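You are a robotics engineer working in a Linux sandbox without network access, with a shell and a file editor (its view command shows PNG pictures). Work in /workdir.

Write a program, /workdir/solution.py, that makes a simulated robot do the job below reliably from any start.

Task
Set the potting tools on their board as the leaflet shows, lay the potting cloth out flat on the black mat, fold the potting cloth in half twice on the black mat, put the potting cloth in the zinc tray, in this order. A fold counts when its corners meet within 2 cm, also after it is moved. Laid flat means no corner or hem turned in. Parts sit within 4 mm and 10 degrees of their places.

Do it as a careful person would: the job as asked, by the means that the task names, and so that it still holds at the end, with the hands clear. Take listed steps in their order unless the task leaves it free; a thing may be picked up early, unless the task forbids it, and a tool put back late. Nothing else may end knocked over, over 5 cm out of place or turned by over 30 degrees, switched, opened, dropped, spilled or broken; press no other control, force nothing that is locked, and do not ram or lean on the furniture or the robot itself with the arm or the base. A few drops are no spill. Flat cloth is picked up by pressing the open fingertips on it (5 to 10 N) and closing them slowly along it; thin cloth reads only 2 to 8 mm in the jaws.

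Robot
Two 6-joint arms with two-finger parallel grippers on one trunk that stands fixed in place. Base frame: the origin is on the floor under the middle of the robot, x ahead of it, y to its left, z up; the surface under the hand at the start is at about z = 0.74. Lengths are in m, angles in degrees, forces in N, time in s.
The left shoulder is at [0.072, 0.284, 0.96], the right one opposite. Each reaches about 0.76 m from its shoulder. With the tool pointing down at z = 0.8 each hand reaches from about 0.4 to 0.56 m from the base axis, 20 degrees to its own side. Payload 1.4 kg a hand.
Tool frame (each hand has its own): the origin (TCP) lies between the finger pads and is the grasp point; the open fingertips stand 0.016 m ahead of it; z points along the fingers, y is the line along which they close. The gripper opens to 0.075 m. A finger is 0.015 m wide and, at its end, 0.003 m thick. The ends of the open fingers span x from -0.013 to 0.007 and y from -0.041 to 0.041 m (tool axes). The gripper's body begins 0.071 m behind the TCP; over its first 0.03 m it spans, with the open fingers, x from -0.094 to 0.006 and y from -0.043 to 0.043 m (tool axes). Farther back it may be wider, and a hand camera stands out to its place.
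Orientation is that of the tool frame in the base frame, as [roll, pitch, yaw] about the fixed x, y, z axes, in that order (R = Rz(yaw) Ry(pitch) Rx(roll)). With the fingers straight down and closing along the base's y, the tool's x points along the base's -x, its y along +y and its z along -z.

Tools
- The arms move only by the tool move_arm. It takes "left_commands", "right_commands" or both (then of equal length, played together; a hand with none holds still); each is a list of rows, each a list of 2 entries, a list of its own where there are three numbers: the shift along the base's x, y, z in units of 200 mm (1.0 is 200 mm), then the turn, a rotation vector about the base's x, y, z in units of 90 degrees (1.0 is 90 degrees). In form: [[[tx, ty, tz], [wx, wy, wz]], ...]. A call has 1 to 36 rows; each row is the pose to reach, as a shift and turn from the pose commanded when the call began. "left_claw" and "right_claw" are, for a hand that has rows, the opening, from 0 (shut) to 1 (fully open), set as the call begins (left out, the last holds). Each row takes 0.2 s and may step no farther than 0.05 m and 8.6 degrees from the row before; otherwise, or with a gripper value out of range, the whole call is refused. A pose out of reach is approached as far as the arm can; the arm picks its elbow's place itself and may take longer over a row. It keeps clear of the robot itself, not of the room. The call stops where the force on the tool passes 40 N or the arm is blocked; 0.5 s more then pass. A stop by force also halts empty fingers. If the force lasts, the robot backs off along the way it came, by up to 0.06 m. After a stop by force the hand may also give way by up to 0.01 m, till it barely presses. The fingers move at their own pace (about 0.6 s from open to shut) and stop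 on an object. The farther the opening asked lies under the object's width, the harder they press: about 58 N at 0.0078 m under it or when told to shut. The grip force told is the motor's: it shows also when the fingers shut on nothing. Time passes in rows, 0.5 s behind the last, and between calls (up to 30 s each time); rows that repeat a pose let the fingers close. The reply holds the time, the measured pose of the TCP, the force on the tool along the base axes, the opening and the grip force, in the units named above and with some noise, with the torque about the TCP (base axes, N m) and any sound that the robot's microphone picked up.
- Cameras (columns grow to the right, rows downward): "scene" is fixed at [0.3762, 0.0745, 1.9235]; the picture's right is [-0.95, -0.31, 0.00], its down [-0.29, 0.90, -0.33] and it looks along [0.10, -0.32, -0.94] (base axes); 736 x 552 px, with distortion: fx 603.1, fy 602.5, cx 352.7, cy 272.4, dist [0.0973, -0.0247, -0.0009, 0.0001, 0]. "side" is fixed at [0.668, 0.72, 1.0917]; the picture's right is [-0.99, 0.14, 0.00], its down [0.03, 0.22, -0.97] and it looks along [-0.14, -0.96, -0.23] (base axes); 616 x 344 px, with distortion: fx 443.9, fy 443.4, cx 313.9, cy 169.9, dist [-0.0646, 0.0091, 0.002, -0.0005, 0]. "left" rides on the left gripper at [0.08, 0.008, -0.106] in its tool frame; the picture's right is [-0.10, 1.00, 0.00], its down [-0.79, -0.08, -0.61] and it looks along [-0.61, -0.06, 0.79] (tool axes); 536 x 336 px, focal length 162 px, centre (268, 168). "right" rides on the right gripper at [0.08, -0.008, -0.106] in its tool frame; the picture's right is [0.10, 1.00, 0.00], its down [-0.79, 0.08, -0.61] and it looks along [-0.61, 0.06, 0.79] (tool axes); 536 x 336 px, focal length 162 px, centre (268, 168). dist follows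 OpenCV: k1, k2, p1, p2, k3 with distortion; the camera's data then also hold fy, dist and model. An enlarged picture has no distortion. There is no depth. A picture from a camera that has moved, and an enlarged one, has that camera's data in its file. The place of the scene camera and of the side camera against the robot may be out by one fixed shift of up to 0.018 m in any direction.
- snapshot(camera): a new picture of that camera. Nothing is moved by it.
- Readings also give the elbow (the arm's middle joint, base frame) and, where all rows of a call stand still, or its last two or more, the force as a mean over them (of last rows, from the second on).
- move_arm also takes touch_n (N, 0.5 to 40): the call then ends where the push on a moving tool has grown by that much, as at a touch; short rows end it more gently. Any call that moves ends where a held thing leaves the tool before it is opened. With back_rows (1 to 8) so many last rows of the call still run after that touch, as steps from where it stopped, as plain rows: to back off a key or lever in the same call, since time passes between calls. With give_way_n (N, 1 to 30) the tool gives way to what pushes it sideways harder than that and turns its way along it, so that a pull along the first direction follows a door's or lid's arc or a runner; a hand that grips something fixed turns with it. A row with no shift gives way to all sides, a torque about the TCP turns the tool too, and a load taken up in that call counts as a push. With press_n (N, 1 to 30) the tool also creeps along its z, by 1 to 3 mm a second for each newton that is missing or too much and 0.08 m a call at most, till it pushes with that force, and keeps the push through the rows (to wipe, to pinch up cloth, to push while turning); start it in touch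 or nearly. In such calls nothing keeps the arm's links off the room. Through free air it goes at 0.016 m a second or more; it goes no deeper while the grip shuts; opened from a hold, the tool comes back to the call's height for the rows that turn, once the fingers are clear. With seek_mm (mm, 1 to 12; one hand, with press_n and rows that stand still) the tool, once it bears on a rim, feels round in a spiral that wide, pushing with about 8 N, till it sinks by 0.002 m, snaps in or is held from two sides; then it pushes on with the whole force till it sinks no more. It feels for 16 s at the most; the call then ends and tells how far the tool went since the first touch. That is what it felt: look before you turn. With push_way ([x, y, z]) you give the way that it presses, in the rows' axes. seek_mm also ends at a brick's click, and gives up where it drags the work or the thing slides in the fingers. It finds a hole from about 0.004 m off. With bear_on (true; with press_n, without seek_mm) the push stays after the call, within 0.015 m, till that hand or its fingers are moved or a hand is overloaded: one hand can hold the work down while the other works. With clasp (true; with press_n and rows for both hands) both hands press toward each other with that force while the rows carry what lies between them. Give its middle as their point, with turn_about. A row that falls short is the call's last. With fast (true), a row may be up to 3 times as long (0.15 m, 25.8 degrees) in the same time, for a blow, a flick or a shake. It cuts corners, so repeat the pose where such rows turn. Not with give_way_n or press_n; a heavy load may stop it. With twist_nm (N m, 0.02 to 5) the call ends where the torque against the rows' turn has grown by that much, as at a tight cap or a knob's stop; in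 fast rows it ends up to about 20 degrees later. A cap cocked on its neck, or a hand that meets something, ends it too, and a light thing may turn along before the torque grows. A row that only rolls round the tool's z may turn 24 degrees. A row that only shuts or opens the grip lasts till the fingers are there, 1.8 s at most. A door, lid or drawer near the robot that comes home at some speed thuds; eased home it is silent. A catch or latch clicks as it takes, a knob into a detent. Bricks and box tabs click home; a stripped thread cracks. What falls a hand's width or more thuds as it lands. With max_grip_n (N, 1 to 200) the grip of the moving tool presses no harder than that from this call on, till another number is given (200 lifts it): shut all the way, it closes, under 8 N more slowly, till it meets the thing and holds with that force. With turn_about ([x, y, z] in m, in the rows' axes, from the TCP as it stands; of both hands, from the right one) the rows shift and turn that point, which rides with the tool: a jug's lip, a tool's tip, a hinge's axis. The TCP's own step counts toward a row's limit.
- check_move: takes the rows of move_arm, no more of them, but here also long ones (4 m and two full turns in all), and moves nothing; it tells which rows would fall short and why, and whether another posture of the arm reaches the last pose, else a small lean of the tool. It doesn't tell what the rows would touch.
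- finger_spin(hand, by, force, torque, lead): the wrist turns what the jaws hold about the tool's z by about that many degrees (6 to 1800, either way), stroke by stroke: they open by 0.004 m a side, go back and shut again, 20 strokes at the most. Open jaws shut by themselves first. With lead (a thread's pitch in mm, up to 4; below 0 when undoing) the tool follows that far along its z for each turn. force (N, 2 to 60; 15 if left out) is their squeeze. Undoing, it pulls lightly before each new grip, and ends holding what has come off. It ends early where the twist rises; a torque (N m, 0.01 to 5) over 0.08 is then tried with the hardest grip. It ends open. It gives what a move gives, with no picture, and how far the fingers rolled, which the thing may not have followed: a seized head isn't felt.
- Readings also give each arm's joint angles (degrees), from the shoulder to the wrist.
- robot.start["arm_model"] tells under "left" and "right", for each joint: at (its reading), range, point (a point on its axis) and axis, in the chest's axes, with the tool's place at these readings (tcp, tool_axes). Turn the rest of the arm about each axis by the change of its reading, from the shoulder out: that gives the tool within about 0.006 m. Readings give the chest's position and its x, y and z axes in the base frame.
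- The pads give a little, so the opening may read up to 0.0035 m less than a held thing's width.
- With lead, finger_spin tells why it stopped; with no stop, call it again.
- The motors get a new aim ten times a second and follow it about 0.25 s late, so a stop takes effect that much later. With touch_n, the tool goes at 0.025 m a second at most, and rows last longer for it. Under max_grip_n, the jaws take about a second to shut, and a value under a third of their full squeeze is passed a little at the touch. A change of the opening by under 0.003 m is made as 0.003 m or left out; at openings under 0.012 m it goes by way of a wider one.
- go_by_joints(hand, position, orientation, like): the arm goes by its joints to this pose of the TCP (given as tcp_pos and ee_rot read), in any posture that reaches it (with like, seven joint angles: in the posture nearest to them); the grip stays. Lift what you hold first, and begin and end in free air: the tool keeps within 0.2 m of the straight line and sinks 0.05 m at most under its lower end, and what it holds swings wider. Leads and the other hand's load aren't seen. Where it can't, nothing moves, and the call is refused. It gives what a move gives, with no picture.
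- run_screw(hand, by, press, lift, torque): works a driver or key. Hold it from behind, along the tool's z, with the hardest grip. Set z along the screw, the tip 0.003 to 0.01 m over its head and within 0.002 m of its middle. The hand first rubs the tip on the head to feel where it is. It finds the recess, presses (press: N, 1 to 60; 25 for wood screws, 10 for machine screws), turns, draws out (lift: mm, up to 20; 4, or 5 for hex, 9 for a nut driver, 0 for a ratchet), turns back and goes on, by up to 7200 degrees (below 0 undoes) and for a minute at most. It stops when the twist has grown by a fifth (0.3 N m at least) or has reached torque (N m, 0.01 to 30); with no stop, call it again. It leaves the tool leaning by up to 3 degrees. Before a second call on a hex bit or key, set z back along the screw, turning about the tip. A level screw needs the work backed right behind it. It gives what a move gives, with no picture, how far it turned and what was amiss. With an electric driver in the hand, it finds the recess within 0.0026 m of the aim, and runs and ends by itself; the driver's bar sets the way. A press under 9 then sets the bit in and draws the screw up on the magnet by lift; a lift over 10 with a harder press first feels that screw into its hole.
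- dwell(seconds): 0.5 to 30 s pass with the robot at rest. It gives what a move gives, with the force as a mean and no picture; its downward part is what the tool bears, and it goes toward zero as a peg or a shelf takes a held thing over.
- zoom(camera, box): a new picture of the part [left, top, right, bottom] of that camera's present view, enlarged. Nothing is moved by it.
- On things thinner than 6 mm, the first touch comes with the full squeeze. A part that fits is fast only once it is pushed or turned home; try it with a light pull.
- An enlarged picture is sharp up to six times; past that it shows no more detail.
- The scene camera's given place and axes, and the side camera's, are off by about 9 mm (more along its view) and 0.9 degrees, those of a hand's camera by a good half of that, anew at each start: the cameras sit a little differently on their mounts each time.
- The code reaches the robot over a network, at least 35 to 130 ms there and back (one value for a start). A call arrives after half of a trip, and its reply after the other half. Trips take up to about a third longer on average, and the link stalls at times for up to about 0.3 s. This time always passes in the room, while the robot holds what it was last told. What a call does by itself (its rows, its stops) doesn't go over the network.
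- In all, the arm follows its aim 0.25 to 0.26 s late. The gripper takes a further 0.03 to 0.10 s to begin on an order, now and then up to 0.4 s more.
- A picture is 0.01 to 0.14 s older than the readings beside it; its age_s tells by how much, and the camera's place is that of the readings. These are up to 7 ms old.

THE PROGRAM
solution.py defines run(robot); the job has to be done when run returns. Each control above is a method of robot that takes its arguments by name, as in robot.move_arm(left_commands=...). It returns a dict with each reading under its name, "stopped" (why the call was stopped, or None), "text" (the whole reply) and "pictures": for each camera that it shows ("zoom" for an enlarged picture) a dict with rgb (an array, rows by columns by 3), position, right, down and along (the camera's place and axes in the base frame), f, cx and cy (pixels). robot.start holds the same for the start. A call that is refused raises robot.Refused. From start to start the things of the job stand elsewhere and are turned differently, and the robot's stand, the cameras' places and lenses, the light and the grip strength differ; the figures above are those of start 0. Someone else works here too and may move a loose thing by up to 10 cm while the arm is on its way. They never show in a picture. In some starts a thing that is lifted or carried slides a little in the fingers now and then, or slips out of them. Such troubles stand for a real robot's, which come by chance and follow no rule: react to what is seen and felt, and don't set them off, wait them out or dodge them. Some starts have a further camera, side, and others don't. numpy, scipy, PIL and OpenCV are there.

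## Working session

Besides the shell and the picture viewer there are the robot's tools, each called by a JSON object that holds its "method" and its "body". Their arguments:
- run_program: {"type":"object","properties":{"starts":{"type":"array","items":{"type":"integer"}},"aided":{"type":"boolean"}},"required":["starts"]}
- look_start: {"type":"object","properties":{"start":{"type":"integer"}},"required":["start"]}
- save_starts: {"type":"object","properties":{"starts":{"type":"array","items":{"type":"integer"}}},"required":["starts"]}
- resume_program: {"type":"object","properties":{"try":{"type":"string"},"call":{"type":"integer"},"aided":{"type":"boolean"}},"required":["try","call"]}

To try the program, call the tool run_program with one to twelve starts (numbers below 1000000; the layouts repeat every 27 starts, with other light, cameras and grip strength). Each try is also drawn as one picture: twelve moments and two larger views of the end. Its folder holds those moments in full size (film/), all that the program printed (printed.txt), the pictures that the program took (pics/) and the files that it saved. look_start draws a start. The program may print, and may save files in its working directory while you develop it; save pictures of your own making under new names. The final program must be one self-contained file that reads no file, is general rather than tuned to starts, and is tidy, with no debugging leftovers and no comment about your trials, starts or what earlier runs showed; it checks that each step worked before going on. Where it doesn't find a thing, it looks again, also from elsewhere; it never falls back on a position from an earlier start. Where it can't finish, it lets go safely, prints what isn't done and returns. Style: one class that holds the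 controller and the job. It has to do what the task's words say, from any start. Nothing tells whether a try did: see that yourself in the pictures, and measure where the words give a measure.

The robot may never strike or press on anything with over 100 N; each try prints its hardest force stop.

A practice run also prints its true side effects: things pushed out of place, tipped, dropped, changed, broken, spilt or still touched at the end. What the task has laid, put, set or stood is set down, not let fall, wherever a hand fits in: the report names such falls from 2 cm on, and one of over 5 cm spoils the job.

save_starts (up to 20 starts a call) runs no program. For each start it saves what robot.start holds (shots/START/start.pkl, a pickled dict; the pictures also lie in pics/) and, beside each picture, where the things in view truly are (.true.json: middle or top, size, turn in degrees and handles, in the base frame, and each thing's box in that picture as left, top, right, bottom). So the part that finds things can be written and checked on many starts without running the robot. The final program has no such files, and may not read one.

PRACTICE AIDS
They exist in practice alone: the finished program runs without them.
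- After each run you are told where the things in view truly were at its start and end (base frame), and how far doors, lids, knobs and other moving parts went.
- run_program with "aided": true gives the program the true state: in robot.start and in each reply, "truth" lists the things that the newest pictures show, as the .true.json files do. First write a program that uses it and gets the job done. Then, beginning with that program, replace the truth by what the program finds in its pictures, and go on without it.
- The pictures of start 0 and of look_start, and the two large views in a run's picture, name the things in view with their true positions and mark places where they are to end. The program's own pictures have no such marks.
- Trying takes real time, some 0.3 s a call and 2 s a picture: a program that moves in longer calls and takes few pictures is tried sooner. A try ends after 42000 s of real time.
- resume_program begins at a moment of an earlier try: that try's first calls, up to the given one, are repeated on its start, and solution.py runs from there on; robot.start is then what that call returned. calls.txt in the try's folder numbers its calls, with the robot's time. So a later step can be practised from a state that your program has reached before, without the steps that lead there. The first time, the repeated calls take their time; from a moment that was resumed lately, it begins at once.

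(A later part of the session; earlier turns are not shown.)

```bash
cd /workdir && grep -n "^def waypoints" -A12 src/d_space.py | cut -d- -f2-; cat > tmp/e3.py <<'E'
exec(open('ed.py').read())
f='src/p_cloth.py'
sub(f,"self.follow({h: [shifted(T, 0.014 * UP)] for h, T in aims.items()}, 0.03)","self.follow({h: [shifted(T, z * UP) for z in (0.027, 0.02, 0.014)] for h, T in aims.items()}, 0.025)")
sub(f,"for h, T in aims.items()}, 0.008, free=False, still=1)","for h, T in aims.items()}, 0.006, free=False, still=1)")
sub(f,"plan_points(point, 0.075))","plan_points(point, 0.082))")
sub(f,"shift = 0.015 - ((","shift = 0.022 - ((")
sub(f,"np.abs(shift).max() < 0.013 else","np.abs(shift).max() < 0.021 else")
sub('src/k_items.py',"self.follow({hand: [shifted(T, -depth * UP)]}, 0.008, free=False)","self.follow({hand: [shifted(T, -depth * UP)]}, 0.006, free=False)")
f='src/e_cloth_vision.py'
sub(f,"HALF_SIDE, FOLD_DRAG, FOLD_TILT, RIDGE = CLOTH_SIDE / 2, 0.03, 0.8, 0.024","HALF_SIDE, FOLD_DRAG, RIDGE = CLOTH_SIDE / 2, 0.03, 0.024")
sub(f,"(0.0, 0.007))\n","(0.0, 0.007))\n# How far the fingers are tilted toward the trailing cloth along that way, in each of the two folds.\nFIRST_TILTS, SECOND_TILTS = (0, 0, 0, 0, 0, 0.8, 0.8), (0.9, 0.9, 0.9, 0.9, 0.9, 0.8, 0.4)\n")
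f='src/q_fold.py'
sub(f,'''def plan_folds(self, grips, tilt, sequel):
        """Ways to lift the cloth by its crease and lay it down, the fingers at last tilted toward it; best first."""''','''def plan_folds(self, grips, tilts, sequel):
        """Ways to lift the cloth by its crease and lay it down with the fingers so tilted, best first."""''')
sub(f,"MAT_Z + height + 0.003 * tilt)","MAT_Z + height + 0.003 * tilts[-1])")
sub(f,"tilts = [np.eye(3)] * (len(route) - 2) + [turn(tilt * lift_to(across(place.way), 0.0))] * 2","turns = [turn(tilt * lift_to(across(place.way), 0.0)) for tilt in (0, *tilts)]")
sub(f,"for R in tilts] for h in HANDS}","for R in turns] for h in HANDS}")
sub(f,"[HEM_INSET] * 4), FOLD_TILT,","[HEM_INSET] * 4), FIRST_TILTS,")
sub(f,"STRIP_INSETS), 0.0,","STRIP_INSETS), SECOND_TILTS,")
sub(f,"span = (HALF_SIDE / 2 - HEM_INSET - 0.004 * bool(places)) * facing","span = ((HALF_SIDE - sum(STRIP_INSETS)) / 2 - 0.004 * bool(places)) * facing")
sub('src/h_plan.py',"(6 if i == len(points) - 1 else 0.5)","(6 if i == len(points) - 1 else 2.5 if i > len(points) - 7 else 0.5)")
E
python tmp/e3.py; cat > t82.py <<'E'
exec(open('vl.py').read())
import glob
for r in sorted(glob.glob('runs/04[45]_start*')):
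    L=open(r+'/dev.txt').read().split('\n');n=0
    for i,l in enumerate(L):
        if l.startswith('CHECKPOINT strip') and n<1:
            n+=1;j=job(r+'/ck_%s.pkl'%l.split()[3]);V=vload(r+'/v_%s.pkl'%[x for x in L[:i] if x.startswith('STRIP')][-1].split()[1]);st=oblong(V,j.stage[1])
            for p in j.second_folds(V,st)[:1]:
                print(r[5:],'u %d way %d'%(np.degrees(heading(p.grip.u)),np.degrees(heading(p.way))),p.middle.round(2),np.round(p.parts,1),*[[int(np.degrees(math.atan2(-T[:2,2]@p.way,-T[2,2]))) for T in p.plans[h][-8:]] for h in HANDS],'roll',[max(int(abs(np.degrees(math.asin((T[:3,:3]@(unit(np.cross(p.grip.poses[h][:3,1],UP))@p.grip.poses[h][:3,:3]))[2])))) for T in p.plans[h][-6:]) for h in HANDS]);break
            else: print(r,'none')
E
python t82.py
```

```text
83:def waypoints(corners, spacing):
    """The polylines of one or two hands (hands x corners x 3) cut up in step, and each cut's place among the corners."""
    corners = np.asarray(corners, float)
    parts, places = [], []
    for i in range(corners.shape[1] - 1):
        count = math.ceil(np.linalg.norm(corners[:, i + 1] - corners[:, i], axis=1).max() / spacing + 1e-6)
        s = (np.arange(count) + 1) / count
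        parts.append(corners[:, i, None] * (1 - s[:, None]) + corners[:, i + 1, None] * s[:, None])
        places.append(i + s)
    return np.concatenate(parts, 1), np.concatenate(places)


def arms_crossing(places):
045_start10 u 48 way 138 [0.39 0.15] [0.9 0.9 5.8] [51, 51, 51, 51, 44, 41, 30, 22] [36, 36, 36, 36, 29, 20, 10, 2] roll [0, 4]
045_start18 u 45 way 135 [0.41 0.12] [0.9 0.9 5.1] [51, 51, 51, 51, 44, 41, 38, 30] [36, 36, 36, 36, 36, 27, 17, 9] roll [0, 5]
045_start19 u 71 way 161 [0.43 0.01] [0.8 0.7 4.9] [51, 44, 44, 44, 36, 33, 23, 15] [44, 44, 44, 44, 44, 41, 38, 30] roll [7, 0]
045_start21 u 49 way 139 [0.42 0.13] [0.9 0.9 4.3] [51, 51, 51, 51, 44, 41, 38, 30] [36, 36, 36, 36, 36, 33, 23, 16] roll [0, 3]
045_start24 u 50 way 140 [0.41 0.12] [0.9 0.9 4.4] [51, 44, 44, 44, 36, 33, 30, 22] [36, 36, 36, 36, 36, 33, 23, 17] roll [0, 3]
045_start25 u 48 way 138 [0.39 0.18] [1.1 1.4 5.6] [51, 51, 51, 51, 44, 41, 38, 30] [36, 36, 36, 36, 29, 17, 7, 0] roll [0, 4]
045_start29 u 39 way 129 [0.41 0.12] [1.1 1.3 6.6] [51, 51, 51, 51, 51, 48, 45, 37] [29, 29, 29, 29, 29, 19, 8, -6] roll [0, 7]
```

```bash
cd /workdir && cat > t83.py <<'E'
exec(open('vl.py').read())
import glob,json
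def log(*a): pass
for s in range(27):
    st=pickle.load(open('shots/%d/start.pkl'%s,'rb'));tr={}
    for k in (s,s+27):
      for f in glob.glob('shots/%d/pics/*.true.json'%k):
        d=json.load(open(f));d=d if isinstance(d,list) else d.get('things',d);tr={**{t['name']:t for t in d},**tr}
    j=PottingJob(NS(start=st))
    for n,t in tr.items():
        for k in ('mat','board','tray'):
            if n.endswith(k): setattr(j,k,flat_pose(*(t.get('centre') or t['top'])[:3],math.radians(t.get('yaw',0))))
    try: print(s,'b%d t%d'%(j.intrusion(j.board,BOARD_HALF)*1e3,j.intrusion(j.tray,TRAY_HALF)*1e3),j.mat[:2,3].round(2),'S'*('side' in st['pictures']),end=' | ')
    except Exception as e: print(s,'?',end=' | ')
E
python t83.py
cat > tmp/e4.py <<'E'
exec(open('ed.py').read())
sub('exp/devhead.py',"            if r.get('truth'):","            if r.get('clock',0)>getattr(s,'_cap',[1e9])[0]: s._cap[0]+=60;raise TimeoutError\n            if r.get('truth'):")
sub('exp/devhead.py',"s._r = robot;","s._cap = [3200]; s._r = robot;")
sub('exp/qlib.py',"def __init__(s,j,sequel,tilt=0.):","def __init__(s,j,sequel,tilt=SECOND_TILTS):")
E
python tmp/e4.py
cat > exp/p2.py <<'E'
C=[(-.22,.18),(-.14,.15),(-.105,.129),(-.065,.094),(-.02,.035),(0,.010)]
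def run(robot):
    j=PottingJob(Counted(robot));j.keep=0;j.robot._cap[0]=1150
    guarded(body,j);times(j)
def body(j):
    j.take_bearings();j.clear_board();j.clear_tray();checkpoint(j,'begin');times(j)
    closed=j.fold_once()
    if closed is None: return
    dev_stage(j,'fold1',closed);j.robot._cap[0]=j.reading['clock']+450
    v,st=j.arrange_strip(closed);dev_stage(j,'strip',st.facing);second(j)
def second(j):
    s=Lay(j,lambda way:way[0])
    j.pinch(s.at,FOLD_GAP,.012,.003);s.rel('lift')
    if min(map(j.gap,HANDS))<.003: return
    s.go([((s.g.middle-s.end)@s.p.way,.22,0,(s.g.middle-s.end)@s.g.u)])
    for t,e in ((0,0),(70,45),(52,45)):
        n='t%d/%d'%(t,e)
        if not s.go([(-.1,.21,t),(-.24,.2,t)]): continue
        if s.rel(n+' hang')[:,0].max()>100: return
        s.go([(a,z,t) for a,z in C[:4]]+[(a,z,e) for a,z in C[4:]]);s.rel(n+' END')
    s.go([(0.001,.009,10)]);s.rel('upright')
    j.release_crease(HANDS);v=folded_view(j,'fold2');sidepic(j,'fold2',np.r_[v.middle,MAT_Z],.13)
E
./mk.sh clib ilib plib qlib p2; python -c "import ast;ast.parse(open('solution.py').read())"; python names.py solution.py | head; cat mock.py | head -40
```

```text
0 b-14 t-51 [ 0.38 -0.31] S | 1 b94 t-5 [0.44 0.1 ] S | 2 b26 t26 [0.39 0.15] S | 3 b54 t61 [0.39 0.15] S | 4 b58 t69 [0.54 0.1 ] S | 5 b49 t47 [0.39 0.05] S | 6 b53 t68 [0.38 0.31] S | 7 b73 t-50 [0.49 0.15] S | 8 b118 t61 [0.38 0.24] S | 9 b134 t-45 [0.49 0.15] S | 10 ? | 11 b15 t38 [0.44 0.1 ] S | 12 b88 t45 [0.44 0.1 ] S | 13 b-15 t75 [0.44 0.  ] S | 14 b121 t-19 [ 0.49 -0.05] S | 15 b95 t18 [0.49 0.15] S | 16 b96 t-7 [ 0.39 -0.05] S | 17 b27 t-42 [ 0.49 -0.05] S | 18 b-18 t-101 [0.39 0.15] S | 19 b133 t56 [0.49 0.05] S | 20 b14 t63 [ 0.39 -0.05] S | 21 b14 t-33 [0.44 0.2 ] S | 22 b134 t57 [0.49 0.05] S |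 23 b76 t-64 [0.44 0.1 ] S | 24 b26 t-47 [0.39 0.15] S | 25 b-38 t15 [0.39 0.25] S | 26 b91 t-20 [0.49 0.  ] S | unknown self: set() unused methods: {'__init__', 'perform'}
# kinematic stand-in for the robot: catches crashes and infeasible plans offline
exec(open('/workdir/dev.py').read())
import time
def log(*a):
    if VERB: print(*a)
VERB=True
def dev_hang(j): pass
def dev_end(j): pass
def TT(t,z=None):
    c=t.get('centre',t.get('top'));return flat_pose(c[0],c[1],c[2] if z is None else z,math.radians(t['yaw']))
def layout(i):
    t={}
    for k in (i%27+27,i%27):
        if k<40: t.update(truth(k))
    for f in glob.glob('/workdir/tmp/truth_%d.pkl'%(i%27)): t={**pickle.load(open(f,'rb')),**t}
    if 'kit tray' in t: t.setdefault('zinc tray',t['kit tray'])
    if i%27==10: t.setdefault('black mat',{'top':[.416,.19,.742],'yaw':-90})
    return t
class Mock:
    class Refused(Exception): pass
    def __init__(s,i):
        s.start=start(i);s.cmd={h:read_pose(s.start,h) for h in HANDS};s.gap={h:.075 for h in HANDS};s.clock=0;s.tex=None;s.width=.002;s.maxspan=9;s.calls=0;s.stuck={};s.far=0
    def read(s):
        r={'stopped':None,'clock':s.clock,'text':''};P={h:s.stuck.get(h,s.cmd[h]).copy() for h in HANDS}
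        d=apply(P['left'],FINGERTIP)-apply(P['right'],FINGERTIP)
        if max(s.gap.values())<.005 and norm(d)>s.maxspan and P['left'][2,3]>1:
            for h in HANDS: P[h][:3,3]-=SIDE[h]*unit(d)*(norm(d)-s.maxspan)*.25
        for h in HANDS:
            r[h+'_tcp_pos']=P[h][:3,3].tolist();r[h+'_ee_rot']=Rotation.from_matrix(P[h][:3,:3]).as_euler('xyz',degrees=True).tolist();r[h+'_finger_gap']=s.gap[h];r[h+'_ft_force']=[0,0,0];r[h+'_grip_force']=0;r[h+'_joint angles']=[0]*7
        return r
    def move_arm(s,**k):
        s.calls+=1
        for h in HANDS:
            rows=k.get(h+'_commands')
            if rows is None: continue
            assert 1<=len(rows)<=36;A=s.cmd[h];last=A;m=3 if k.get('fast') else 1
            for t,w in rows:
                T=pose(turn(np.array(w)*math.pi/2)@A[:3,:3],A[:3,3]+np.array(t)*.2);S=inverse(last)@T
                assert norm(S[:3,3])<=.05*m and norm(turn_of(S))<=math.radians(8.6)*m,('row too long',norm(S[:3,3]),norm(turn_of(S)));last=T
                s.far+=solve_arm(h,T)[1]<-.05 and h not in s.stuck
```

```bash
cd /workdir && sed -n 41,80p mock.py; cat t53.py | head -30
```

```text
            s.cmd[h]=last;n=len(rows)
            if 'press_n' in k and h not in s.stuck:
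                s.stuck[h]=last;s.cmd[h]=shifted(last,(k['press_n']+3)*give(h,solve_arm(h,last)[0])[1])
            elif 'press_n' not in k: s.stuck.pop(h,0)
            if h+'_claw' in k: s.gap[h]=max(s.width,k[h+'_claw']*.075)
        s.clock+=.2*n+.6;return s.read()
    def go_by_joints(s,hand,position,orientation,like=None):
        s.cmd[hand]=pose(Rotation.from_euler('xyz',orientation,degrees=True).as_matrix(),position);s.stuck.pop(hand,0);s.clock+=1;return s.read()
    def dwell(s,seconds): s.clock+=seconds;return s.read()
    def cam(s,name,box=None):
        p=dict(s.start['pictures'][name]);h,w=p['rgb'].shape[:2]
        if name in HANDS:
            T=s.cmd[name]@MOUNT[name];p.update(position=T[:3,3],right=T[:3,0],down=T[:3,1],along=T[:3,2])
        if box is not None:
            assert box[2]>box[0] and box[3]>box[1] and box[0]>=0 and box[1]>=0 and box[2]<=w and box[3]<=h,box
            k=min(736/(box[2]-box[0]),736/(box[3]-box[1]));w,h=int(k*(box[2]-box[0])),int(k*(box[3]-box[1]))
            p.update(f=p['f']*k,fy=p.get('fy',p['f'])*k,cx=(p['cx']-box[0])*k,cy=(p['cy']-box[1])*k,dist=None)
        c=camera_of(p);P=on_plane(c,np.stack(np.meshgrid(np.arange(w),np.arange(h)),-1),MAT_Z)
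        p['rgb']=sample(s.tex,(P[...,:2]-s.org)/.001);return p
    def snapshot(s,camera): return {'pictures':{camera:s.cam(camera)}}
    def zoom(s,camera,box): return {'pictures':{'zoom':s.cam(camera,box)}}
def mock_job(i):
    r=Mock(i);j=PottingJob(r);t=layout(i)
    j.band={h:np.zeros((2,6)) for h in HANDS};j.learn_friction=lambda *a:0;j.calibrated=True;j.scene_pose=j.scene.T;j.gains={k:np.ones(3) for k in j.gains}
    j.park()
    j.mat=TT(t['black mat'],MAT_Z);j.board=TT(t['tool board'],BOARD_Z);j.tray=TT(t['zinc tray'],TRAY_Z)
    return j,t
def board_talls(j):
    return {n:[solid(j.board@pose(p=[x,y,h/2-.01]),(0,0,h/2),r)] for n,x,y,r,h in (('blower',.041,.136,.025,.112),('bottle',-.043,.136,.021,.126),('spool',.041,.066,.019,.05),('tub',-.043,.066,.025,.047))}
def paint(j,rgb=None,mask=None,shift=(0,0),yaw=0):
    r=j.robot;r.org=j.mat[:2,3]-.6;G=lift_to(plan_points(j.mat[:2,3],.6),MAT_Z);tex=np.zeros(G.shape,np.uint8);tex[:]=TABLE_GREEN
    tex[(np.abs(apply(inverse(j.mat),G)[...,:2])<MAT_HALF).all(2)]=(75,73,75)
    if rgb is not None:
        px=(apply(inverse(flat_pose(*(j.mat[:2,3]+shift),0,yaw)),G)[...,:2])/.001+len(rgb)/2
        m=sample(mask,px)>.5;tex[m]=sample(rgb,px)[m]
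    r.tex=tex
def saved_cloth(f):
    rgb=np.array(Image.open(f).convert('RGB'))[::-1].copy();c=NS(rgb=rgb);develop(c,colour_gain(rgb))
    unk=np.zeros((600,600),bool);unk[:,:62]=1
    unk|=cv2.dilate(cv2.morphologyEx(((c.tones[...,0]>.24)&(c.tones[...,2]<4.75)).astype(np.uint8),cv2.MORPH_OPEN,np.ones((25,25),np.uint8)),np.ones((9,9),np.uint8))>0
# mock smoke test of the fold stages with a rigid strip model
exec(open('mock.py').read());import traceback,pickle
for n in ('dev_smooth','dev_round','dev_near','dev_ridge','dev_stage','dev_strip','dev_packet','dev_tray'): globals()[n]=lambda *a:0
def dev_place(j,p):
    log('   fold: grip %d mid %s way %d %s'%(np.degrees(heading(p.grip.u)),p.middle-j.mat[:2,3],np.degrees(heading(p.way)),np.round(p.parts,1)))
    j.next=rc(p.middle,p.way,(.094,p.grip.reach+.014))
def dev_laid(j): j.C=j.next;j.next=j.C+j.tray[:2,3]-j.C.mean(0)+.03
R=pickle.load(open("tmp/rooms.pkl","rb"))
def rc(mid,u,half): return np.array([mid+a*half[0]*u+b*half[1]*across(u) for a,b in((1,1),(-1,1),(-1,-1),(1,-1))])
def see(j):
    G=plan_points(j.C.mean(0),.3);m=cv2.fillPoly(np.zeros(G.shape[:2],np.uint8),[np.round((j.C-G[0,0])*1e3).astype(np.int32)],1)>0
    t=np.zeros(m.shape+(3,),np.float32);t[m]=(.2,-.2,5);return cloth_view(G[0,0],t,np.zeros(m.shape,bool))
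def log(*a):
    if not str(a[0]).startswith(('   pinch','   tow grip')): print(*[str(x)[:130] for x in a])
for i in map(int,sys.argv[1:]):
    j,_=mock_job(i);vars(j).update(R[i]);j.park();j.cloth_shift=lambda *a:np.zeros(2);j.robot.check_move=lambda **k:{'text':''};print('LAYOUT',i)
    j.look_at_cloth=lambda *a:see(j);j.track_furniture=lambda *a:0;j.picture=lambda *a:0;j.robot.n=0;j.clear_tray=lambda:0
    def stroke(hand,T,by,gap,swing=0):
        p=apply(T,FINGERTIP)[:2];j.C=p+by+(j.C-p)@turn(swing*UP)[:2,:2].T;print('   stroke',hand,np.round(by*1e3),round(np.degrees(swing)))
    j.stroke=stroke
    j.C=j.best_square(apply(j.table_frame(),box_corners([0,0,0],[.188,.188,0])[[0,2,6,4]][::-1])[:,:2])
    print(j.put_cloth_away())
```

```bash
cd /workdir && cat > t84.py <<'E'
exec(open('mock.py').read());import traceback,pickle
for n in ('dev_smooth','dev_round','dev_near','dev_ridge','dev_stage','dev_strip','dev_packet','dev_tray','dev_pinch'): globals()[n]=lambda *a:0
for i,f in ((21,'runs/045_start21/v_000_round.pkl'),(24,'runs/045_start24/v_002_round.pkl'),(17,'runs/045_start10/v_001_round.pkl')):
    j,_=mock_job(i);j.poses={};d=pickle.load(open(f,'rb'));rgb=cv2.imdecode(d['rgb'],1);n=len(rgb)
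    V=cloth_view(d['origin'],d['tones'].astype(np.float32),np.unpackbits(d['unk'])[:n*n].reshape(n,n)>0);paint(j,rgb,V.mask);j.robot.maxspan=.2
    v=j.look_at_cloth();g=j.choose_grips(v,None,np.random.default_rng(0),.03);print(i,list(g));print(j.spread_once(v,g),j.robot.clock)
E
python t84.py | cut -c1-150
```

```text
21 ['left']
   moved left scene [-4.  3.] hem 0.9 worth 0.6
   pinch left lean 0 0.002 [[0, 0, 1], [-11, 9, -18], [-11, 9, -18]]
   lay way 0 cost 0.00 11.5 drag 0.07 len 0.36 [array([0.636, 0.2  ])]
[-1. -0.] 33.400000000000006
   pair score 4.13 worth 1.00 1.00 sure 1.0 run 0.228 len 0.225 [0.0, 0.0]
24 ['left', 'right']
   moved left scene [ 1. -4.] hem 1.0 worth 1.0
   pinch left lean 0 0.002 [[0, 0, 1], [-5, 6, -10], [-5, 6, -10]]
   moved right scene [-1.  2.] hem 1.0 worth 1.0
   pinch right lean 0 0.002 [[0, 0, 1], [-8, -7, -19], [-8, -7, -19]]
   stretch 0.208 -> 0.268 0.234 0.002 0.002
   flip -0.147 -1
   lay way 170 cost 0.14 9.0 drag 0.07 len 0.36 [array([0.2563, 0.2566]), array([0.2192, 0.0463])]
[ 0.9848 -0.1736] 49.20000000000001
   pair score 1.87 worth 0.36 1.00 sure 0.0 run 0.474 len 0.281 [0.0, 0.4]
17 ['left', 'right']
   moved left scene [0. 1.] hem 1.0 worth 1.0
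   pinch left lean 0 0.002 [[0, 0, 1], [-5, 7, -14], [-5, 7, -14]]
   moved right scene [-1. -1.] hem 1.0 worth 1.0
   pinch right lean 4 0.002 [[0, 0, 1], [-18, -1, -30], [-18, -1, -30]]
   stretch 0.231 -> 0.261 0.230 0.002 0.002
   flip 0.004 -1
   lay way 180 cost 0.19 17.6 drag 0.07 len 0.39 [array([0.281 , 0.0561]), array([ 0.281 , -0.1561])]
[ 1. -0.] 54.199999999999996
```

{"method": "run_program", "body": {"starts": [17,18,21,24], "aided": true}}

```text
start 17: the program ran to its end; ended at 1153 s after 628 calls; force stops 0; side effects: potting cloth is still touched; picture: runs/050_start17/film.png
truly, at the start (base frame, m): tool board middle [0.461, 0.298, 0.751], turned -112.0 degrees; red mini spade middle [0.61, -0.527, 0.753], turned 103.0 degrees; yellow mini rake middle [0.453, -0.564, 0.754], turned 103.0 degrees; blue mini brush middle [0.663, -0.517, 0.753], turned 103.0 degrees; purple mini dibber middle [0.505, -0.552, 0.753], turned 103.0 degrees; white mini fork middle [0.558, -0.538, 0.753], turned 103.0 degrees; squeeze bottle middle [0.565, -0.403, 0.807], turned 13.0 degrees; air blower middle [0.637, -0.387, 0.8], turned 13.0 degrees; sealed powder tub middle [0.493, -0.42, 0.767], turned 13.0 degrees; twine spool middle [0.421, -0.436, 0.769], turned 13.0 degrees; potting cloth middle [0.507, -0.035, 0.765], its own corners [[0.425, 0.06, 0.743], [0.491, -0.026, 0.743], [0.563, -0.165, 0.743], [0.447, 0.042, 0.751]], 19% lying open; black mat top [0.486, -0.05, 0.742], turned -90.0 degrees; kit tray top [0.548, -0.494, 0.744], turned 13.0 degrees; zinc tray middle [0.548, -0.494, 0.748], turned 13.0 degrees
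truly, at the end (base frame, m): tool board middle [0.469, 0.31, 0.751], turned -114.0 degrees; red mini spade middle [0.61, -0.527, 0.753], turned 103.0 degrees; yellow mini rake middle [0.453, -0.564, 0.754], turned 103.0 degrees; blue mini brush middle [0.663, -0.517, 0.753], turned 103.0 degrees; purple mini dibber middle [0.505, -0.552, 0.753], turned 103.0 degrees; white mini fork middle [0.558, -0.538, 0.753], turned 103.0 degrees; squeeze bottle middle [0.565, -0.403, 0.807], turned 13.0 degrees; air blower middle [0.637, -0.387, 0.8], turned 13.0 degrees; sealed powder tub middle [0.493, -0.42, 0.767], turned 13.0 degrees; twine spool middle [0.421, -0.436, 0.769], turned 13.0 degrees; potting cloth middle [0.367, -0.072, 0.75], its own corners [[0.56, 0.029, 0.743], [0.344, 0.069, 0.75], [0.344, -0.143, 0.744], [0.422, -0.264, 0.76]], 61% lying open; black mat top [0.486, -0.05, 0.742], turned -90.0 degrees; kit tray top [0.548, -0.494, 0.744], turned 13.0 degrees; zinc tray middle [0.548, -0.494, 0.748], turned 13.0 degrees; leaflet middle [0.829, 0.276, 0.873], turned -91.0 degrees

start 18: the program ran to its end; ended at 1039 s after 569 calls; force stops 0; side effects: none; picture: runs/050_start18/film.png
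truly, at the start (base frame, m): tool board middle [0.394, 0.494, 0.75], turned 87.0 degrees; red mini spade middle [0.426, -0.37, 0.753], turned 89.0 degrees; yellow mini rake middle [0.264, -0.369, 0.754], turned 89.0 degrees; blue mini brush middle [0.48, -0.372, 0.753], turned 89.0 degrees; purple mini dibber middle [0.318, -0.37, 0.753], turned 89.0 degrees; white mini fork middle [0.372, -0.369, 0.753], turned 89.0 degrees; squeeze bottle middle [0.411, -0.239, 0.807], turned -1.0 degrees; air blower middle [0.484, -0.24, 0.8], turned -1.0 degrees; sealed powder tub middle [0.337, -0.238, 0.767], turned -1.0 degrees; twine spool middle [0.263, -0.237, 0.769], turned -1.0 degrees; potting cloth middle [0.454, 0.105, 0.769], its own corners [[0.371, 0.161, 0.763], [0.446, 0.096, 0.743], [0.565, 0.02, 0.743], [0.392, 0.13, 0.783]], 17% lying open; black mat top [0.386, 0.15, 0.742], turned -90.0 degrees; kit tray top [0.373, -0.324, 0.744], turned -1.0 degrees; zinc tray middle [0.373, -0.324, 0.748], turned -1.0 degrees
truly, at the end (base frame, m): tool board middle [0.394, 0.494, 0.75], turned 87.0 degrees; red mini spade middle [0.426, -0.37, 0.753], turned 89.0 degrees; yellow mini rake middle [0.264, -0.369, 0.754], turned 89.0 degrees; blue mini brush middle [0.48, -0.374, 0.753], turned 91.0 degrees; purple mini dibber middle [0.318, -0.37, 0.753], turned 89.0 degrees; white mini fork middle [0.372, -0.369, 0.753], turned 89.0 degrees; squeeze bottle middle [0.411, -0.239, 0.807], turned -1.0 degrees; air blower middle [0.52, -0.271, 0.773], turned 39.0 degrees; sealed powder tub middle [0.337, -0.238, 0.767], turned -1.0 degrees; twine spool middle [0.263, -0.237, 0.769], turned -1.0 degrees; potting cloth middle [0.397, 0.192, 0.749], its own corners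 [[0.207, 0.057, 0.747], [0.567, 0.028, 0.763], [0.421, 0.217, 0.743], [0.291, 0.31, 0.743]], 71% lying open; black mat top [0.386, 0.15, 0.742], turned -90.0 degrees; kit tray top [0.373, -0.324, 0.744], turned -1.0 degrees; leaflet middle [0.725, 0.518, 0.873], turned -89.0 degrees

start 21: the program ran to its end; ended at 1151 s after 692 calls; force stops 0; side effects: potting cloth is still touched; picture: runs/050_start21/film.png
truly, at the start (base frame, m): tool board middle [0.483, 0.59, 0.751], turned -177.0 degrees; red mini spade middle [0.523, -0.248, 0.753], turned 90.0 degrees; yellow mini rake middle [0.361, -0.25, 0.754], turned 90.0 degrees; blue mini brush middle [0.577, -0.25, 0.753], turned 90.0 degrees; purple mini dibber middle [0.415, -0.25, 0.753], turned 90.0 degrees; white mini fork middle [0.469, -0.248, 0.753], turned 90.0 degrees; squeeze bottle middle [0.505, -0.118, 0.807], turned 0.0 degrees; air blower middle [0.579, -0.117, 0.8], turned 0.0 degrees; sealed powder tub middle [0.431, -0.118, 0.767], turned 0.0 degrees; twine spool middle [0.357, -0.119, 0.769], turned 0.0 degrees; potting cloth middle [0.398, 0.185, 0.767], its own corners [[0.29, 0.256, 0.743], [0.379, 0.18, 0.743], [0.498, 0.078, 0.743], [0.345, 0.243, 0.762]], 19% lying open; black mat top [0.436, 0.2, 0.742], turned -90.0 degrees; kit tray top [0.468, -0.203, 0.744], turned 0.0 degrees; zinc tray middle [0.468, -0.203, 0.748], turned 0.0 degrees
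truly, at the end (base frame, m): tool board middle [0.483, 0.59, 0.751], turned -177.0 degrees; red mini spade middle [0.523, -0.248, 0.753], turned 90.0 degrees; yellow mini rake middle [0.361, -0.25, 0.754], turned 90.0 degrees; blue mini brush middle [0.577, -0.25, 0.753], turned 90.0 degrees; purple mini dibber middle [0.415, -0.25, 0.753], turned 90.0 degrees; white mini fork middle [0.469, -0.248, 0.753], turned 90.0 degrees; squeeze bottle middle [0.505, -0.118, 0.807], turned 0.0 degrees; air blower middle [0.579, -0.117, 0.8], turned 0.0 degrees; sealed powder tub middle [0.431, -0.118, 0.767], turned 0.0 degrees; twine spool middle [0.347, -0.123, 0.769], turned 2.0 degrees; potting cloth middle [0.299, 0.188, 0.755], its own corners [[0.273, 0.293, 0.755], [0.482, 0.188, 0.749], [0.339, 0.129, 0.755], [0.216, 0.09, 0.792]], 42% lying open; black mat top [0.436, 0.2, 0.742], turned -90.0 degrees; kit tray top [0.468, -0.203, 0.744], turned 0.0 degrees; zinc tray middle [0.468, -0.203, 0.748], turned 0.0 degrees

start 24: the program ran to its end; ended at 1038 s after 553 calls; force stops 2, the hardest at 51 N; side effects: none; picture: runs/050_start24/film.png
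truly, at the start (base frame, m): tool board middle [0.358, 0.545, 0.751], turned -22.0 degrees; red mini spade middle [0.493, -0.239, 0.753], turned -174.0 degrees; yellow mini rake middle [0.51, -0.4, 0.754], turned -174.0 degrees; blue mini brush middle [0.49, -0.185, 0.753], turned -174.0 degrees; purple mini dibber middle [0.505, -0.347, 0.753], turned -174.0 degrees; white mini fork middle [0.498, -0.293, 0.753], turned -174.0 degrees; squeeze bottle middle [0.365, -0.269, 0.807], turned 96.0 degrees; air blower middle [0.358, -0.195, 0.8], turned 96.0 degrees; sealed powder tub middle [0.372, -0.343, 0.767], turned 96.0 degrees; twine spool middle [0.38, -0.416, 0.769], turned 96.0 degrees; potting cloth middle [0.471, 0.133, 0.773], its own corners [[0.371, 0.185, 0.749], [0.467, 0.125, 0.743], [0.583, 0.063, 0.743], [0.389, 0.17, 0.781]], 16% lying open; black mat top [0.386, 0.15, 0.742], turned -90.0 degrees; kit tray top [0.453, -0.297, 0.744], turned 96.0 degrees; zinc tray middle [0.453, -0.297, 0.748], turned 96.0 degrees
truly, at the end (base frame, m): tool board middle [0.365, 0.558, 0.751], turned -23.0 degrees; red mini spade middle [0.493, -0.239, 0.753], turned -174.0 degrees; yellow mini rake middle [0.51, -0.4, 0.754], turned -174.0 degrees; blue mini brush middle [0.465, -0.169, 0.753], turned -174.0 degrees; purple mini dibber middle [0.505, -0.347, 0.753], turned -174.0 degrees; white mini fork middle [0.498, -0.293, 0.753], turned -174.0 degrees; squeeze bottle middle [0.365, -0.269, 0.807], turned 96.0 degrees; air blower middle [0.358, -0.195, 0.8], turned 96.0 degrees; sealed powder tub middle [0.372, -0.343, 0.767], turned 96.0 degrees; twine spool middle [0.38, -0.416, 0.769], turned 96.0 degrees; potting cloth middle [0.449, 0.067,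 0.748], its own corners [[0.651, 0.208, 0.741], [0.295, 0.237, 0.755], [0.277, 0.013, 0.743], [0.547, 0.05, 0.746]], 72% lying open; black mat top [0.386, 0.15, 0.742], turned -90.0 degrees; kit tray top [0.453, -0.297, 0.744], turned 96.0 degrees; leaflet middle [0.724, 0.539, 0.873], turned -88.0 degrees; zinc tray middle [0.453, -0.297, 0.748], turned 96.0 degrees
```

```bash
cd /workdir; cat > t85.py <<'E'
exec(open('t70.py').read().split("if __name__")[0])
ims=[]
for f in sys.argv[3:]:
    V=vload(f);ims.append(show(V,int(sys.argv[2]),marks=V.d.get('marks',()),label=f.split('start')[1][:-4].replace('v_','')))
sheet(ims,int(sys.argv[1]))
E
python t85.py 8 245 $(for s in 17 18 21 24; do ls runs/050_start$s/v_*_round.pkl | head -8; done); head -75 runs/050_start18/dev.txt | grep -v "moved\|flip" | cut -c1-130
```

```text
survey 0.89
calib 3.1
   board share 0.97 [-0. -0.]
   seek squeeze bottle 0.69 True err [-11   0   0] -0 tilt 0
   seek air blower 0.84 True err [-11   0   0] -0 tilt 0
   seek twine spool 0.70 True err [-11   1   0] -0 tilt 0
   seek powder tub 0.81 True err [-11   1   1] -0 tilt 0
   seek purple dibber 0.58 True err [-12   0   0] -1 tilt 0
   seek blue brush 0.66 True err [-12   0   0] -0 tilt 0
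   seek yellow rake 0.69 True err [-12   2   0] 0 tilt 0
   seek red spade 0.73 True err [-12   2   0] 0 tilt 0
   seek white fork 0.81 True err [-12  -1   0] 0 tilt 0
CHECKPOINT begin call 46 clock 83.5
real {'go_by_joints': 1, 'move_arm': 48, 'snapshot': 15, 'zoom': 2, 'dwell': 1} cpu 8
   board share 0.97 [ 0. -0.]
ROUND 000_round share 0.17 {'left': '0.0'} open 0.17 tshort [334, 275, 235, 167] z [21, 1, 1, 41] t 84 n 48
   corner dist [172, 73, 68, 138]
   pinch left lean 0 0.0119 [[1, 0, 8], [0, 1, 3], [0, 2, 2]]
   [stop] 61 stopped in row 9 (left hand): the held thing left the tool; the comman
   lay way -91 cost 0.00 5.0 drag 0.07 len 0.36 [array([ 0.376, -0.05 ])]
   board share 0.97 [-0.  0.]
ROUND 001_round share 0.18 {'left': '0.0'} open 0.18 tshort [326, 273, 268, 211] z [19, 1, 1, 37] t 126 n 70
   corner dist [143, 44, 64, 97]
   pinch left lean 0 0.0025 [[1, -1, 7], [-1, -1, 3], [-2, 4, 2]]
   lay way -91 cost 0.00 3.2 drag 0.07 len 0.36 [array([ 0.376, -0.05 ])]
   board share 0.97 [0. 0.]
   pair score 1.32 worth -0.00 0.93 sure 0.0 run 0.408 len 0.190 [0.0, 0.0]
ROUND 002_round share 0.26 {'left': '0.0', 'right': '1.0'} open 0.27 tshort [185, 332, 228, 298] z [1, 2, 1, 36] t 166 n 92
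   corner dist [244, 214, 132, 71]
   pinch right lean 0 0.0022 [[0, 1, 6], [-1, 0, -4], [-2, -2, -4]]
   corner dist [63, 24, 106, 127]
   [stop] 117 stopped in row 3 (left hand): the held thing left the tool; the comman
   pinch left lean 0 0.0 [[1, 1, 5], [1, 1, 4], [0, -2, 4]]
   corner dist [87, 55, 83, 95]
   pinch left lean 0 0.0022 [[1, -1, 4], [1, -1, 3], [1, -1, 3]]
   stretch 0.185 -> 0.245 0.205 0.0022 0.0022
   lay way 99 cost 0.21 19.9 drag 0.07 len 0.39 [array([0.435, 0.337]), array([0.257, 0.308])]
   board share 0.97 [ 0.  -0.1]
   pair score 2.62 worth 1.00 1.00 sure 0.0 run 0.366 len 0.274 [0.0, 0.0]
ROUND 003_round share 0.57 {'left': '1.0', 'right': '1.0'} open 0.58 tshort [79, 168, 117, 39] z [4, 1, 1, 1] t 256 n 141
   corner dist [69, 139, 341, 299]
   pinch left lean 0 0.0025 [[-1, 1, 1], [0, 1, 0], [-2, 1, 0]]
   corner dist [314, 210, 74, 325]
   pinch right lean 0 0.0025 [[-1, -2, 4], [-5, -3, -2], [-3, -3, -2]]
   stretch 0.265 -> 0.355 0.328 0.0025 0.0025
   lay way -1 cost 0.11 8.4 drag 0.035 len 0.35 [array([0.606, 0.304]), array([ 0.603, -0.008])]
   board share 0.97 [-0.  0.]
   pair score 3.89 worth 1.00 1.00 sure 1.0 run 0.180 len 0.178 [0.0, 0.6]
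ROUND 004_round share 0.75 {'left': '1.0', 'right': '1.0'} open 0.75 tshort [76, 298, 55, 18] z [5, 1, 1, 1] t 323 n 178
   corner dist [62, 106, 412, 254]
   pinch left lean 0 0.0119 [[-2, 0, 2], [-2, 0, 1], [-2, 1, 1]]
   corner dist [190, 182, 362, 73]
   pinch right lean 16 0.0025 [[1, 2, 4], [-1, 1, 0], [-1, 1, 1]]
   stretch 0.163 -> 0.193 0.167 0.0115 0.0025
   lay way 179 cost 0.12 11.7 drag 0.07 len 0.36 [array([0.228, 0.188]), array([0.226, 0.036])]
   [stop] 202 stopped in row 36 (left hand): the held thing left the tool; the comma
   put down ['right']
   [short] 204 proached as far as the arm can: row 2 (row 2: the arm would meet the other arm; short by 0.005 m and 1.0 degrees) r
   put down ['right']
```

View /workdir/tmp/m.png

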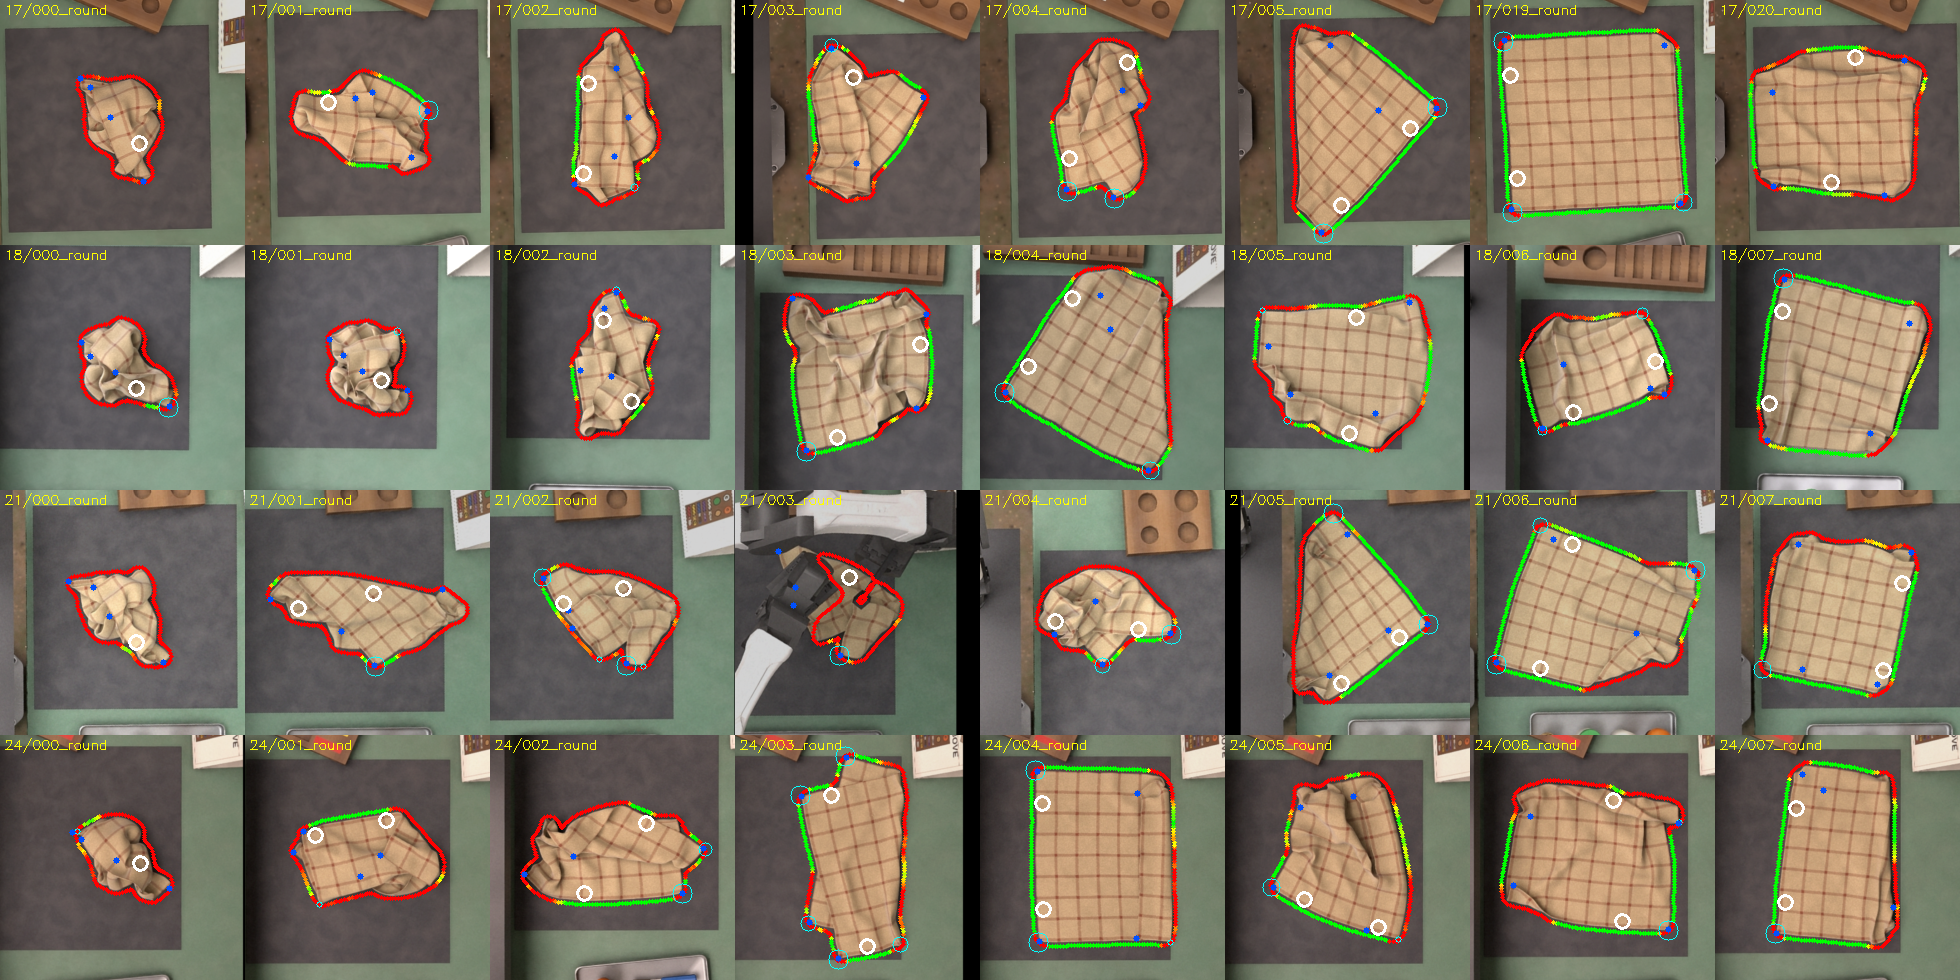

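```bash
cd /workdir && for s in 17 18 21 24; do echo == $s; grep -v "moved\|flip\|board share\|seek\|corner dist" runs/050_start$s/dev.txt | awk '/pair score/{sure=$8;run=$10} /^ROUND/{printf "\n%s %s sure%s run%s:",substr($2,1,3),$4,sure,run;sure="";run=""} /^   pinch/{printf " %s%s",substr($2,1,1),$5*1000} /stretch/{printf " W%s",$5} /   lay/{printf " way%s d%s",$3,$8} /\[stop\]/{printf " STOP(%s)",$11} /short\]/{printf " SHORT"} /NO LIFT/{printf " NOLIFT"} /put down/{printf " PD"} /^SMOOTH/{printf " S%s",$6}'; echo; done; grep "^SMOOTH\|stroke" runs/050_start17/dev.txt | cut -c1-200 | head -12
```

```text
== 17

000 0.19 sure run: r2.2 way-179 d0.07
001 0.29 sure run: l2.5 way91 d0.07
002 0.32 sure1.0 run0.204: l3.4 r2.8 W0.180 way-179 d0.07
003 0.37 sure run: l1.9 way91 d0.07
004 0.35 sure0.0 run0.390: l2.5 r2.5 W0.387 way-179 d0.07
005 0.61 sure1.0 run0.228: l2.5 STOP(thing) r0 r2.8 W0.227 way11 d0.07 S68 S68 S65 S49 S48 S49 S49 S19 S22 S21 S21 S21 S21
019 1.01 sure1.0 run0.228: l2.5 r2.5 W0.183 way-179 d0.07
020 0.71 sure0.0 run0.600: l2.5 r6.2 W0.324 way-179 d0.07
021 0.49 sure0.0 run0.474: l2.2 r3.7 W0.212 way-179 d0.07
022 0.31 sure0.0 run0.396: l1.9 r2.5 W0.387 way-179 d0.07
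023 0.28 sure0.0 run0.252: l2.2 r5.6 W0.195 way-179 d0.07
024 0.34 sure run: l2.5 way91 d0.07
025 0.28 sure0.0 run0.378: l1.9 r2.8 W0.298 way-179 d0.07
026 0.64 sure0.0 run0.474: l2.5
== 18

000 0.17 sure run: l11.9 STOP(thing) way-91 d0.07
001 0.18 sure run: l2.5 way-91 d0.07
002 0.26 sure0.0 run0.408: r2.2 STOP(thing) l0 l2.2 W0.205 way99 d0.07
003 0.57 sure0.0 run0.366: l2.5 r2.5 W0.328 way-1 d0.035
004 0.75 sure1.0 run0.180: l11.9 r2.5 W0.167 way179 d0.07 STOP(thing) PD SHORT PD PD
005 0.66 sure0.0 run0.576: l2.9 SHORT SHORT SHORT SHORT SHORT SHORT SHORT SHORT SHORT r2.2 W0.194 way99 d0.07 SHORT
006 0.41 sure0.0 run0.294: l4 r2.5 W0.235 way-91 d0.07
007 0.77 sure1.0 run0.210: l2.5 r2.5 W0.200 way179 d0.07
008 0.84 sure1.0 run0.186: l2.5 r2.5 W0.165 way-91 d0.07
009 0.75 sure1.0 run0.222: l2.5 r2.5 W0.185 way-1 d0.035
010 0.71 sure1.0 run0.180: l2.5 SHORT SHORT SHORT SHORT SHORT SHORT SHORT SHORT SHORT SHORT SHORT SHORT SHORT r0 SHORT SHORT SHORT SHORT SHORT Wapproached SHORT Wapproached SHORT Wapproached SHORT r2.9 W0.195 way179 d0.07 SHORT
011 0.38 sure run: l2.2 way-91 d0.07
012 0.34 sure0.0 run0.378: r2.5 l4.7 W0.340 way-1 d0.035
013 0.37 sure0.0 run0.270: STOP(thing) l0 l2.2 r2.2 W0.192 way99 d0.07
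== 21

000 0.18 sure run: l4.6 way0 d0.07
001 0.35 sure0.0 run0.324: STOP(thing) l0 l2.2 SHORT STOP(thing) r0 SHORT SHORT r0 SHORT Wapproached SHORT r0 SHORT way0 d0.07
002 0.28 sure0.0 run0.264: r0 SHORT SHORT SHORT l0 SHORT SHORT SHORT l0 SHORT SHORT SHORT SHORT SHORT l0 SHORT STOP(was) SHORT
003 0.15 sure run: SHORT SHORT SHORT l0 SHORT SHORT SHORT SHORT l0 SHORT SHORT SHORT SHORT SHORT SHORT SHORT SHORT l2.7 SHORT SHORT SHORT way0 d0.07 SHORT SHORT PD PD PD SHORT SHORT
004 0.27 sure0.0 run0.264: l2.6 SHORT r4 W0.336 way-180 d0.07
005 0.50 sure1.0 run0.162: l2.6 SHORT r0 SHORT SHORT SHORT SHORT SHORT SHORT SHORT SHORT SHORT r0 SHORT SHORT SHORT r2.7 W0.183 way-20 d0.035
006 0.74 sure0.0 run0.492: r2.6 l1.8 W0.288 way170 d0.07
007 0.63 sure1.0 run0.198: l2.2 r2.1 W0.183 way-20 d0.035
008 0.71 sure1.0 run0.192: l2.4 r11.6 STOP(thing) W0.150 way0 d0.07
009 0.46 sure0.0 run0.312: l11.4 r2.3 STOP(thing) W0.186 way150 d0.07
010 0.47 sure0.0 run0.252: r2.1 l2.1 W0.171 way170 d0.07
011 0.33 sure0.0 run0.210: l2.6 STOP(thing) r0 r3.9 W0.203 way170 d0.07
012 0.47 sure0.9 run0.150: l2.6 SHORT r0 SHORT
== 24

000 0.15 sure run: l1.9 way0 d0.035
001 0.33 sure1.0 run0.162: l2.6 r2.6 W0.124 way-180 d0.07
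002 0.43 sure0.0 run0.492: l2.6 r2.6 W0.360 way0 d0.035
003 0.54 sure0.0 run0.540: r2.6 l2.6 W0.351 way0 d0.035
004 0.79 sure1.0 run0.234: l11.5 r11.8 STOP(thing) W0.181 STOP(thing) way0 d0.035
005 0.54 sure1.0 run0.180: l2.6 SHORT SHORT SHORT r2.6 W0.239 way170 d0.07
006 0.72 sure0.0 run0.552: r2.2 l1.9 W0.385 way0 d0.035
007 0.62 sure1.0 run0.210: l2.6 r2.6 W0.182 way-180 d0.07
008 0.74 sure1.0 run0.216: l2.6 r2.6 W0.184 way0 d0.035
009 0.65 sure0.9 run0.198: r8.3 l2.9 STOP(thing) W0.192 way0 d0.035
010 0.31 sure0.0 run0.240: l2.6 SHORT r2.2 W0.295 way0 d0.035
011 0.61 sure1.0 run0.210: l2.6 r2.6 W0.184 way-180 d0.07
012 0.69 sure1.0 run0.174: l2.6 SHORT r2.2 W0.133 way-80 d0.07 SHORT
013 0.60 sure1.0 run0.180: STOP(on) l2.6 STOP(on) r0 SHORT r2.6 W0.209 way0 d0.035
SMOOTH 006_smooth share 0.856 flaw 68 astray 77 [3, 1, 57, 2] [1, 28, 54, 0] [13, 68, 25, 3] [41, 38] open 0.85 tshort [13, 126, 71, 6] z [1, 1, 1, 1] t 448
   stroke right [  11. -104.    0.] 0 [[1, 0, 4], [1, 0, 0], [22, -102, -1]]
SMOOTH 007_smooth share 0.885 flaw 68 astray 80 [3, 1, 68, 3] [4, 39, 51, 0] [13, 30, 22, 9] [29, 24] open 0.89 tshort [13, 86, 74, 13] z [-1, 5, 1, 1] t 473
   stroke left [-70.  44.   0.] 0 [[-3, 4, 0], [-4, 4, -2], [-58, 36, 1]]
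SMOOTH 008_smooth share 0.900 flaw 65 astray 25 [3, 1, 65, 2] [5, 35, 51, 0] [19, 31, 12, 0] [30, 15] open 0.90 tshort [20, 90, 65, 3] z [1, 3, 1, 1] t 495
   stroke right [-59. -42.   0.] 0 [[1, 0, 2], [1, 0, 2], [-43, -40, 3]]
SMOOTH 009_smooth share 0.945 flaw 49 astray 39 [3, 4, 49, 3] [1, 23, 34, 0] [4, 31, 3, 1] [8, 20] open 0.94 tshort [5, 74, 40, 3] z [1, 5, 1, 1] t 512
   stroke left [11. 49.  0.] 0 [[1, -1, 0], [1, -1, -1], [11, 36, 0]]
SMOOTH 010_smooth share 0.962 flaw 48 astray 24 [4, 1, 48, 2] [2, 22, 33, 1] [5, 19, 0, 2] [2, 17] open 0.97 tshort [6, 65, 36, 5] z [1, 5, 1, 1] t 538
   stroke right [ 32. -33.   0.] 0 [[1, 1, 3], [0, 1, 1], [41, -23, 1]]
SMOOTH 011_smooth share 0.943 flaw 49 astray 55 [2, 3, 49, 2] [4, 25, 28, 0] [4, 19, 7, 7] [13, 12] open 0.94 tshort [7, 66, 41, 7] z [0, 5, 1, 0] t 560
   stroke left [-45.  68.   0.] 0 [[0, 0, 1], [-1, 0, 1], [-37, 63, 2]]
```

```bash
cd /workdir && python t85.py 8 245 runs/050_start17/v_00[67]_smooth.pkl $(for s in 17 18 21 24; do ls runs/050_start$s/v_*_round.pkl | tail -n +9; done)
```

```text
(no output)
```

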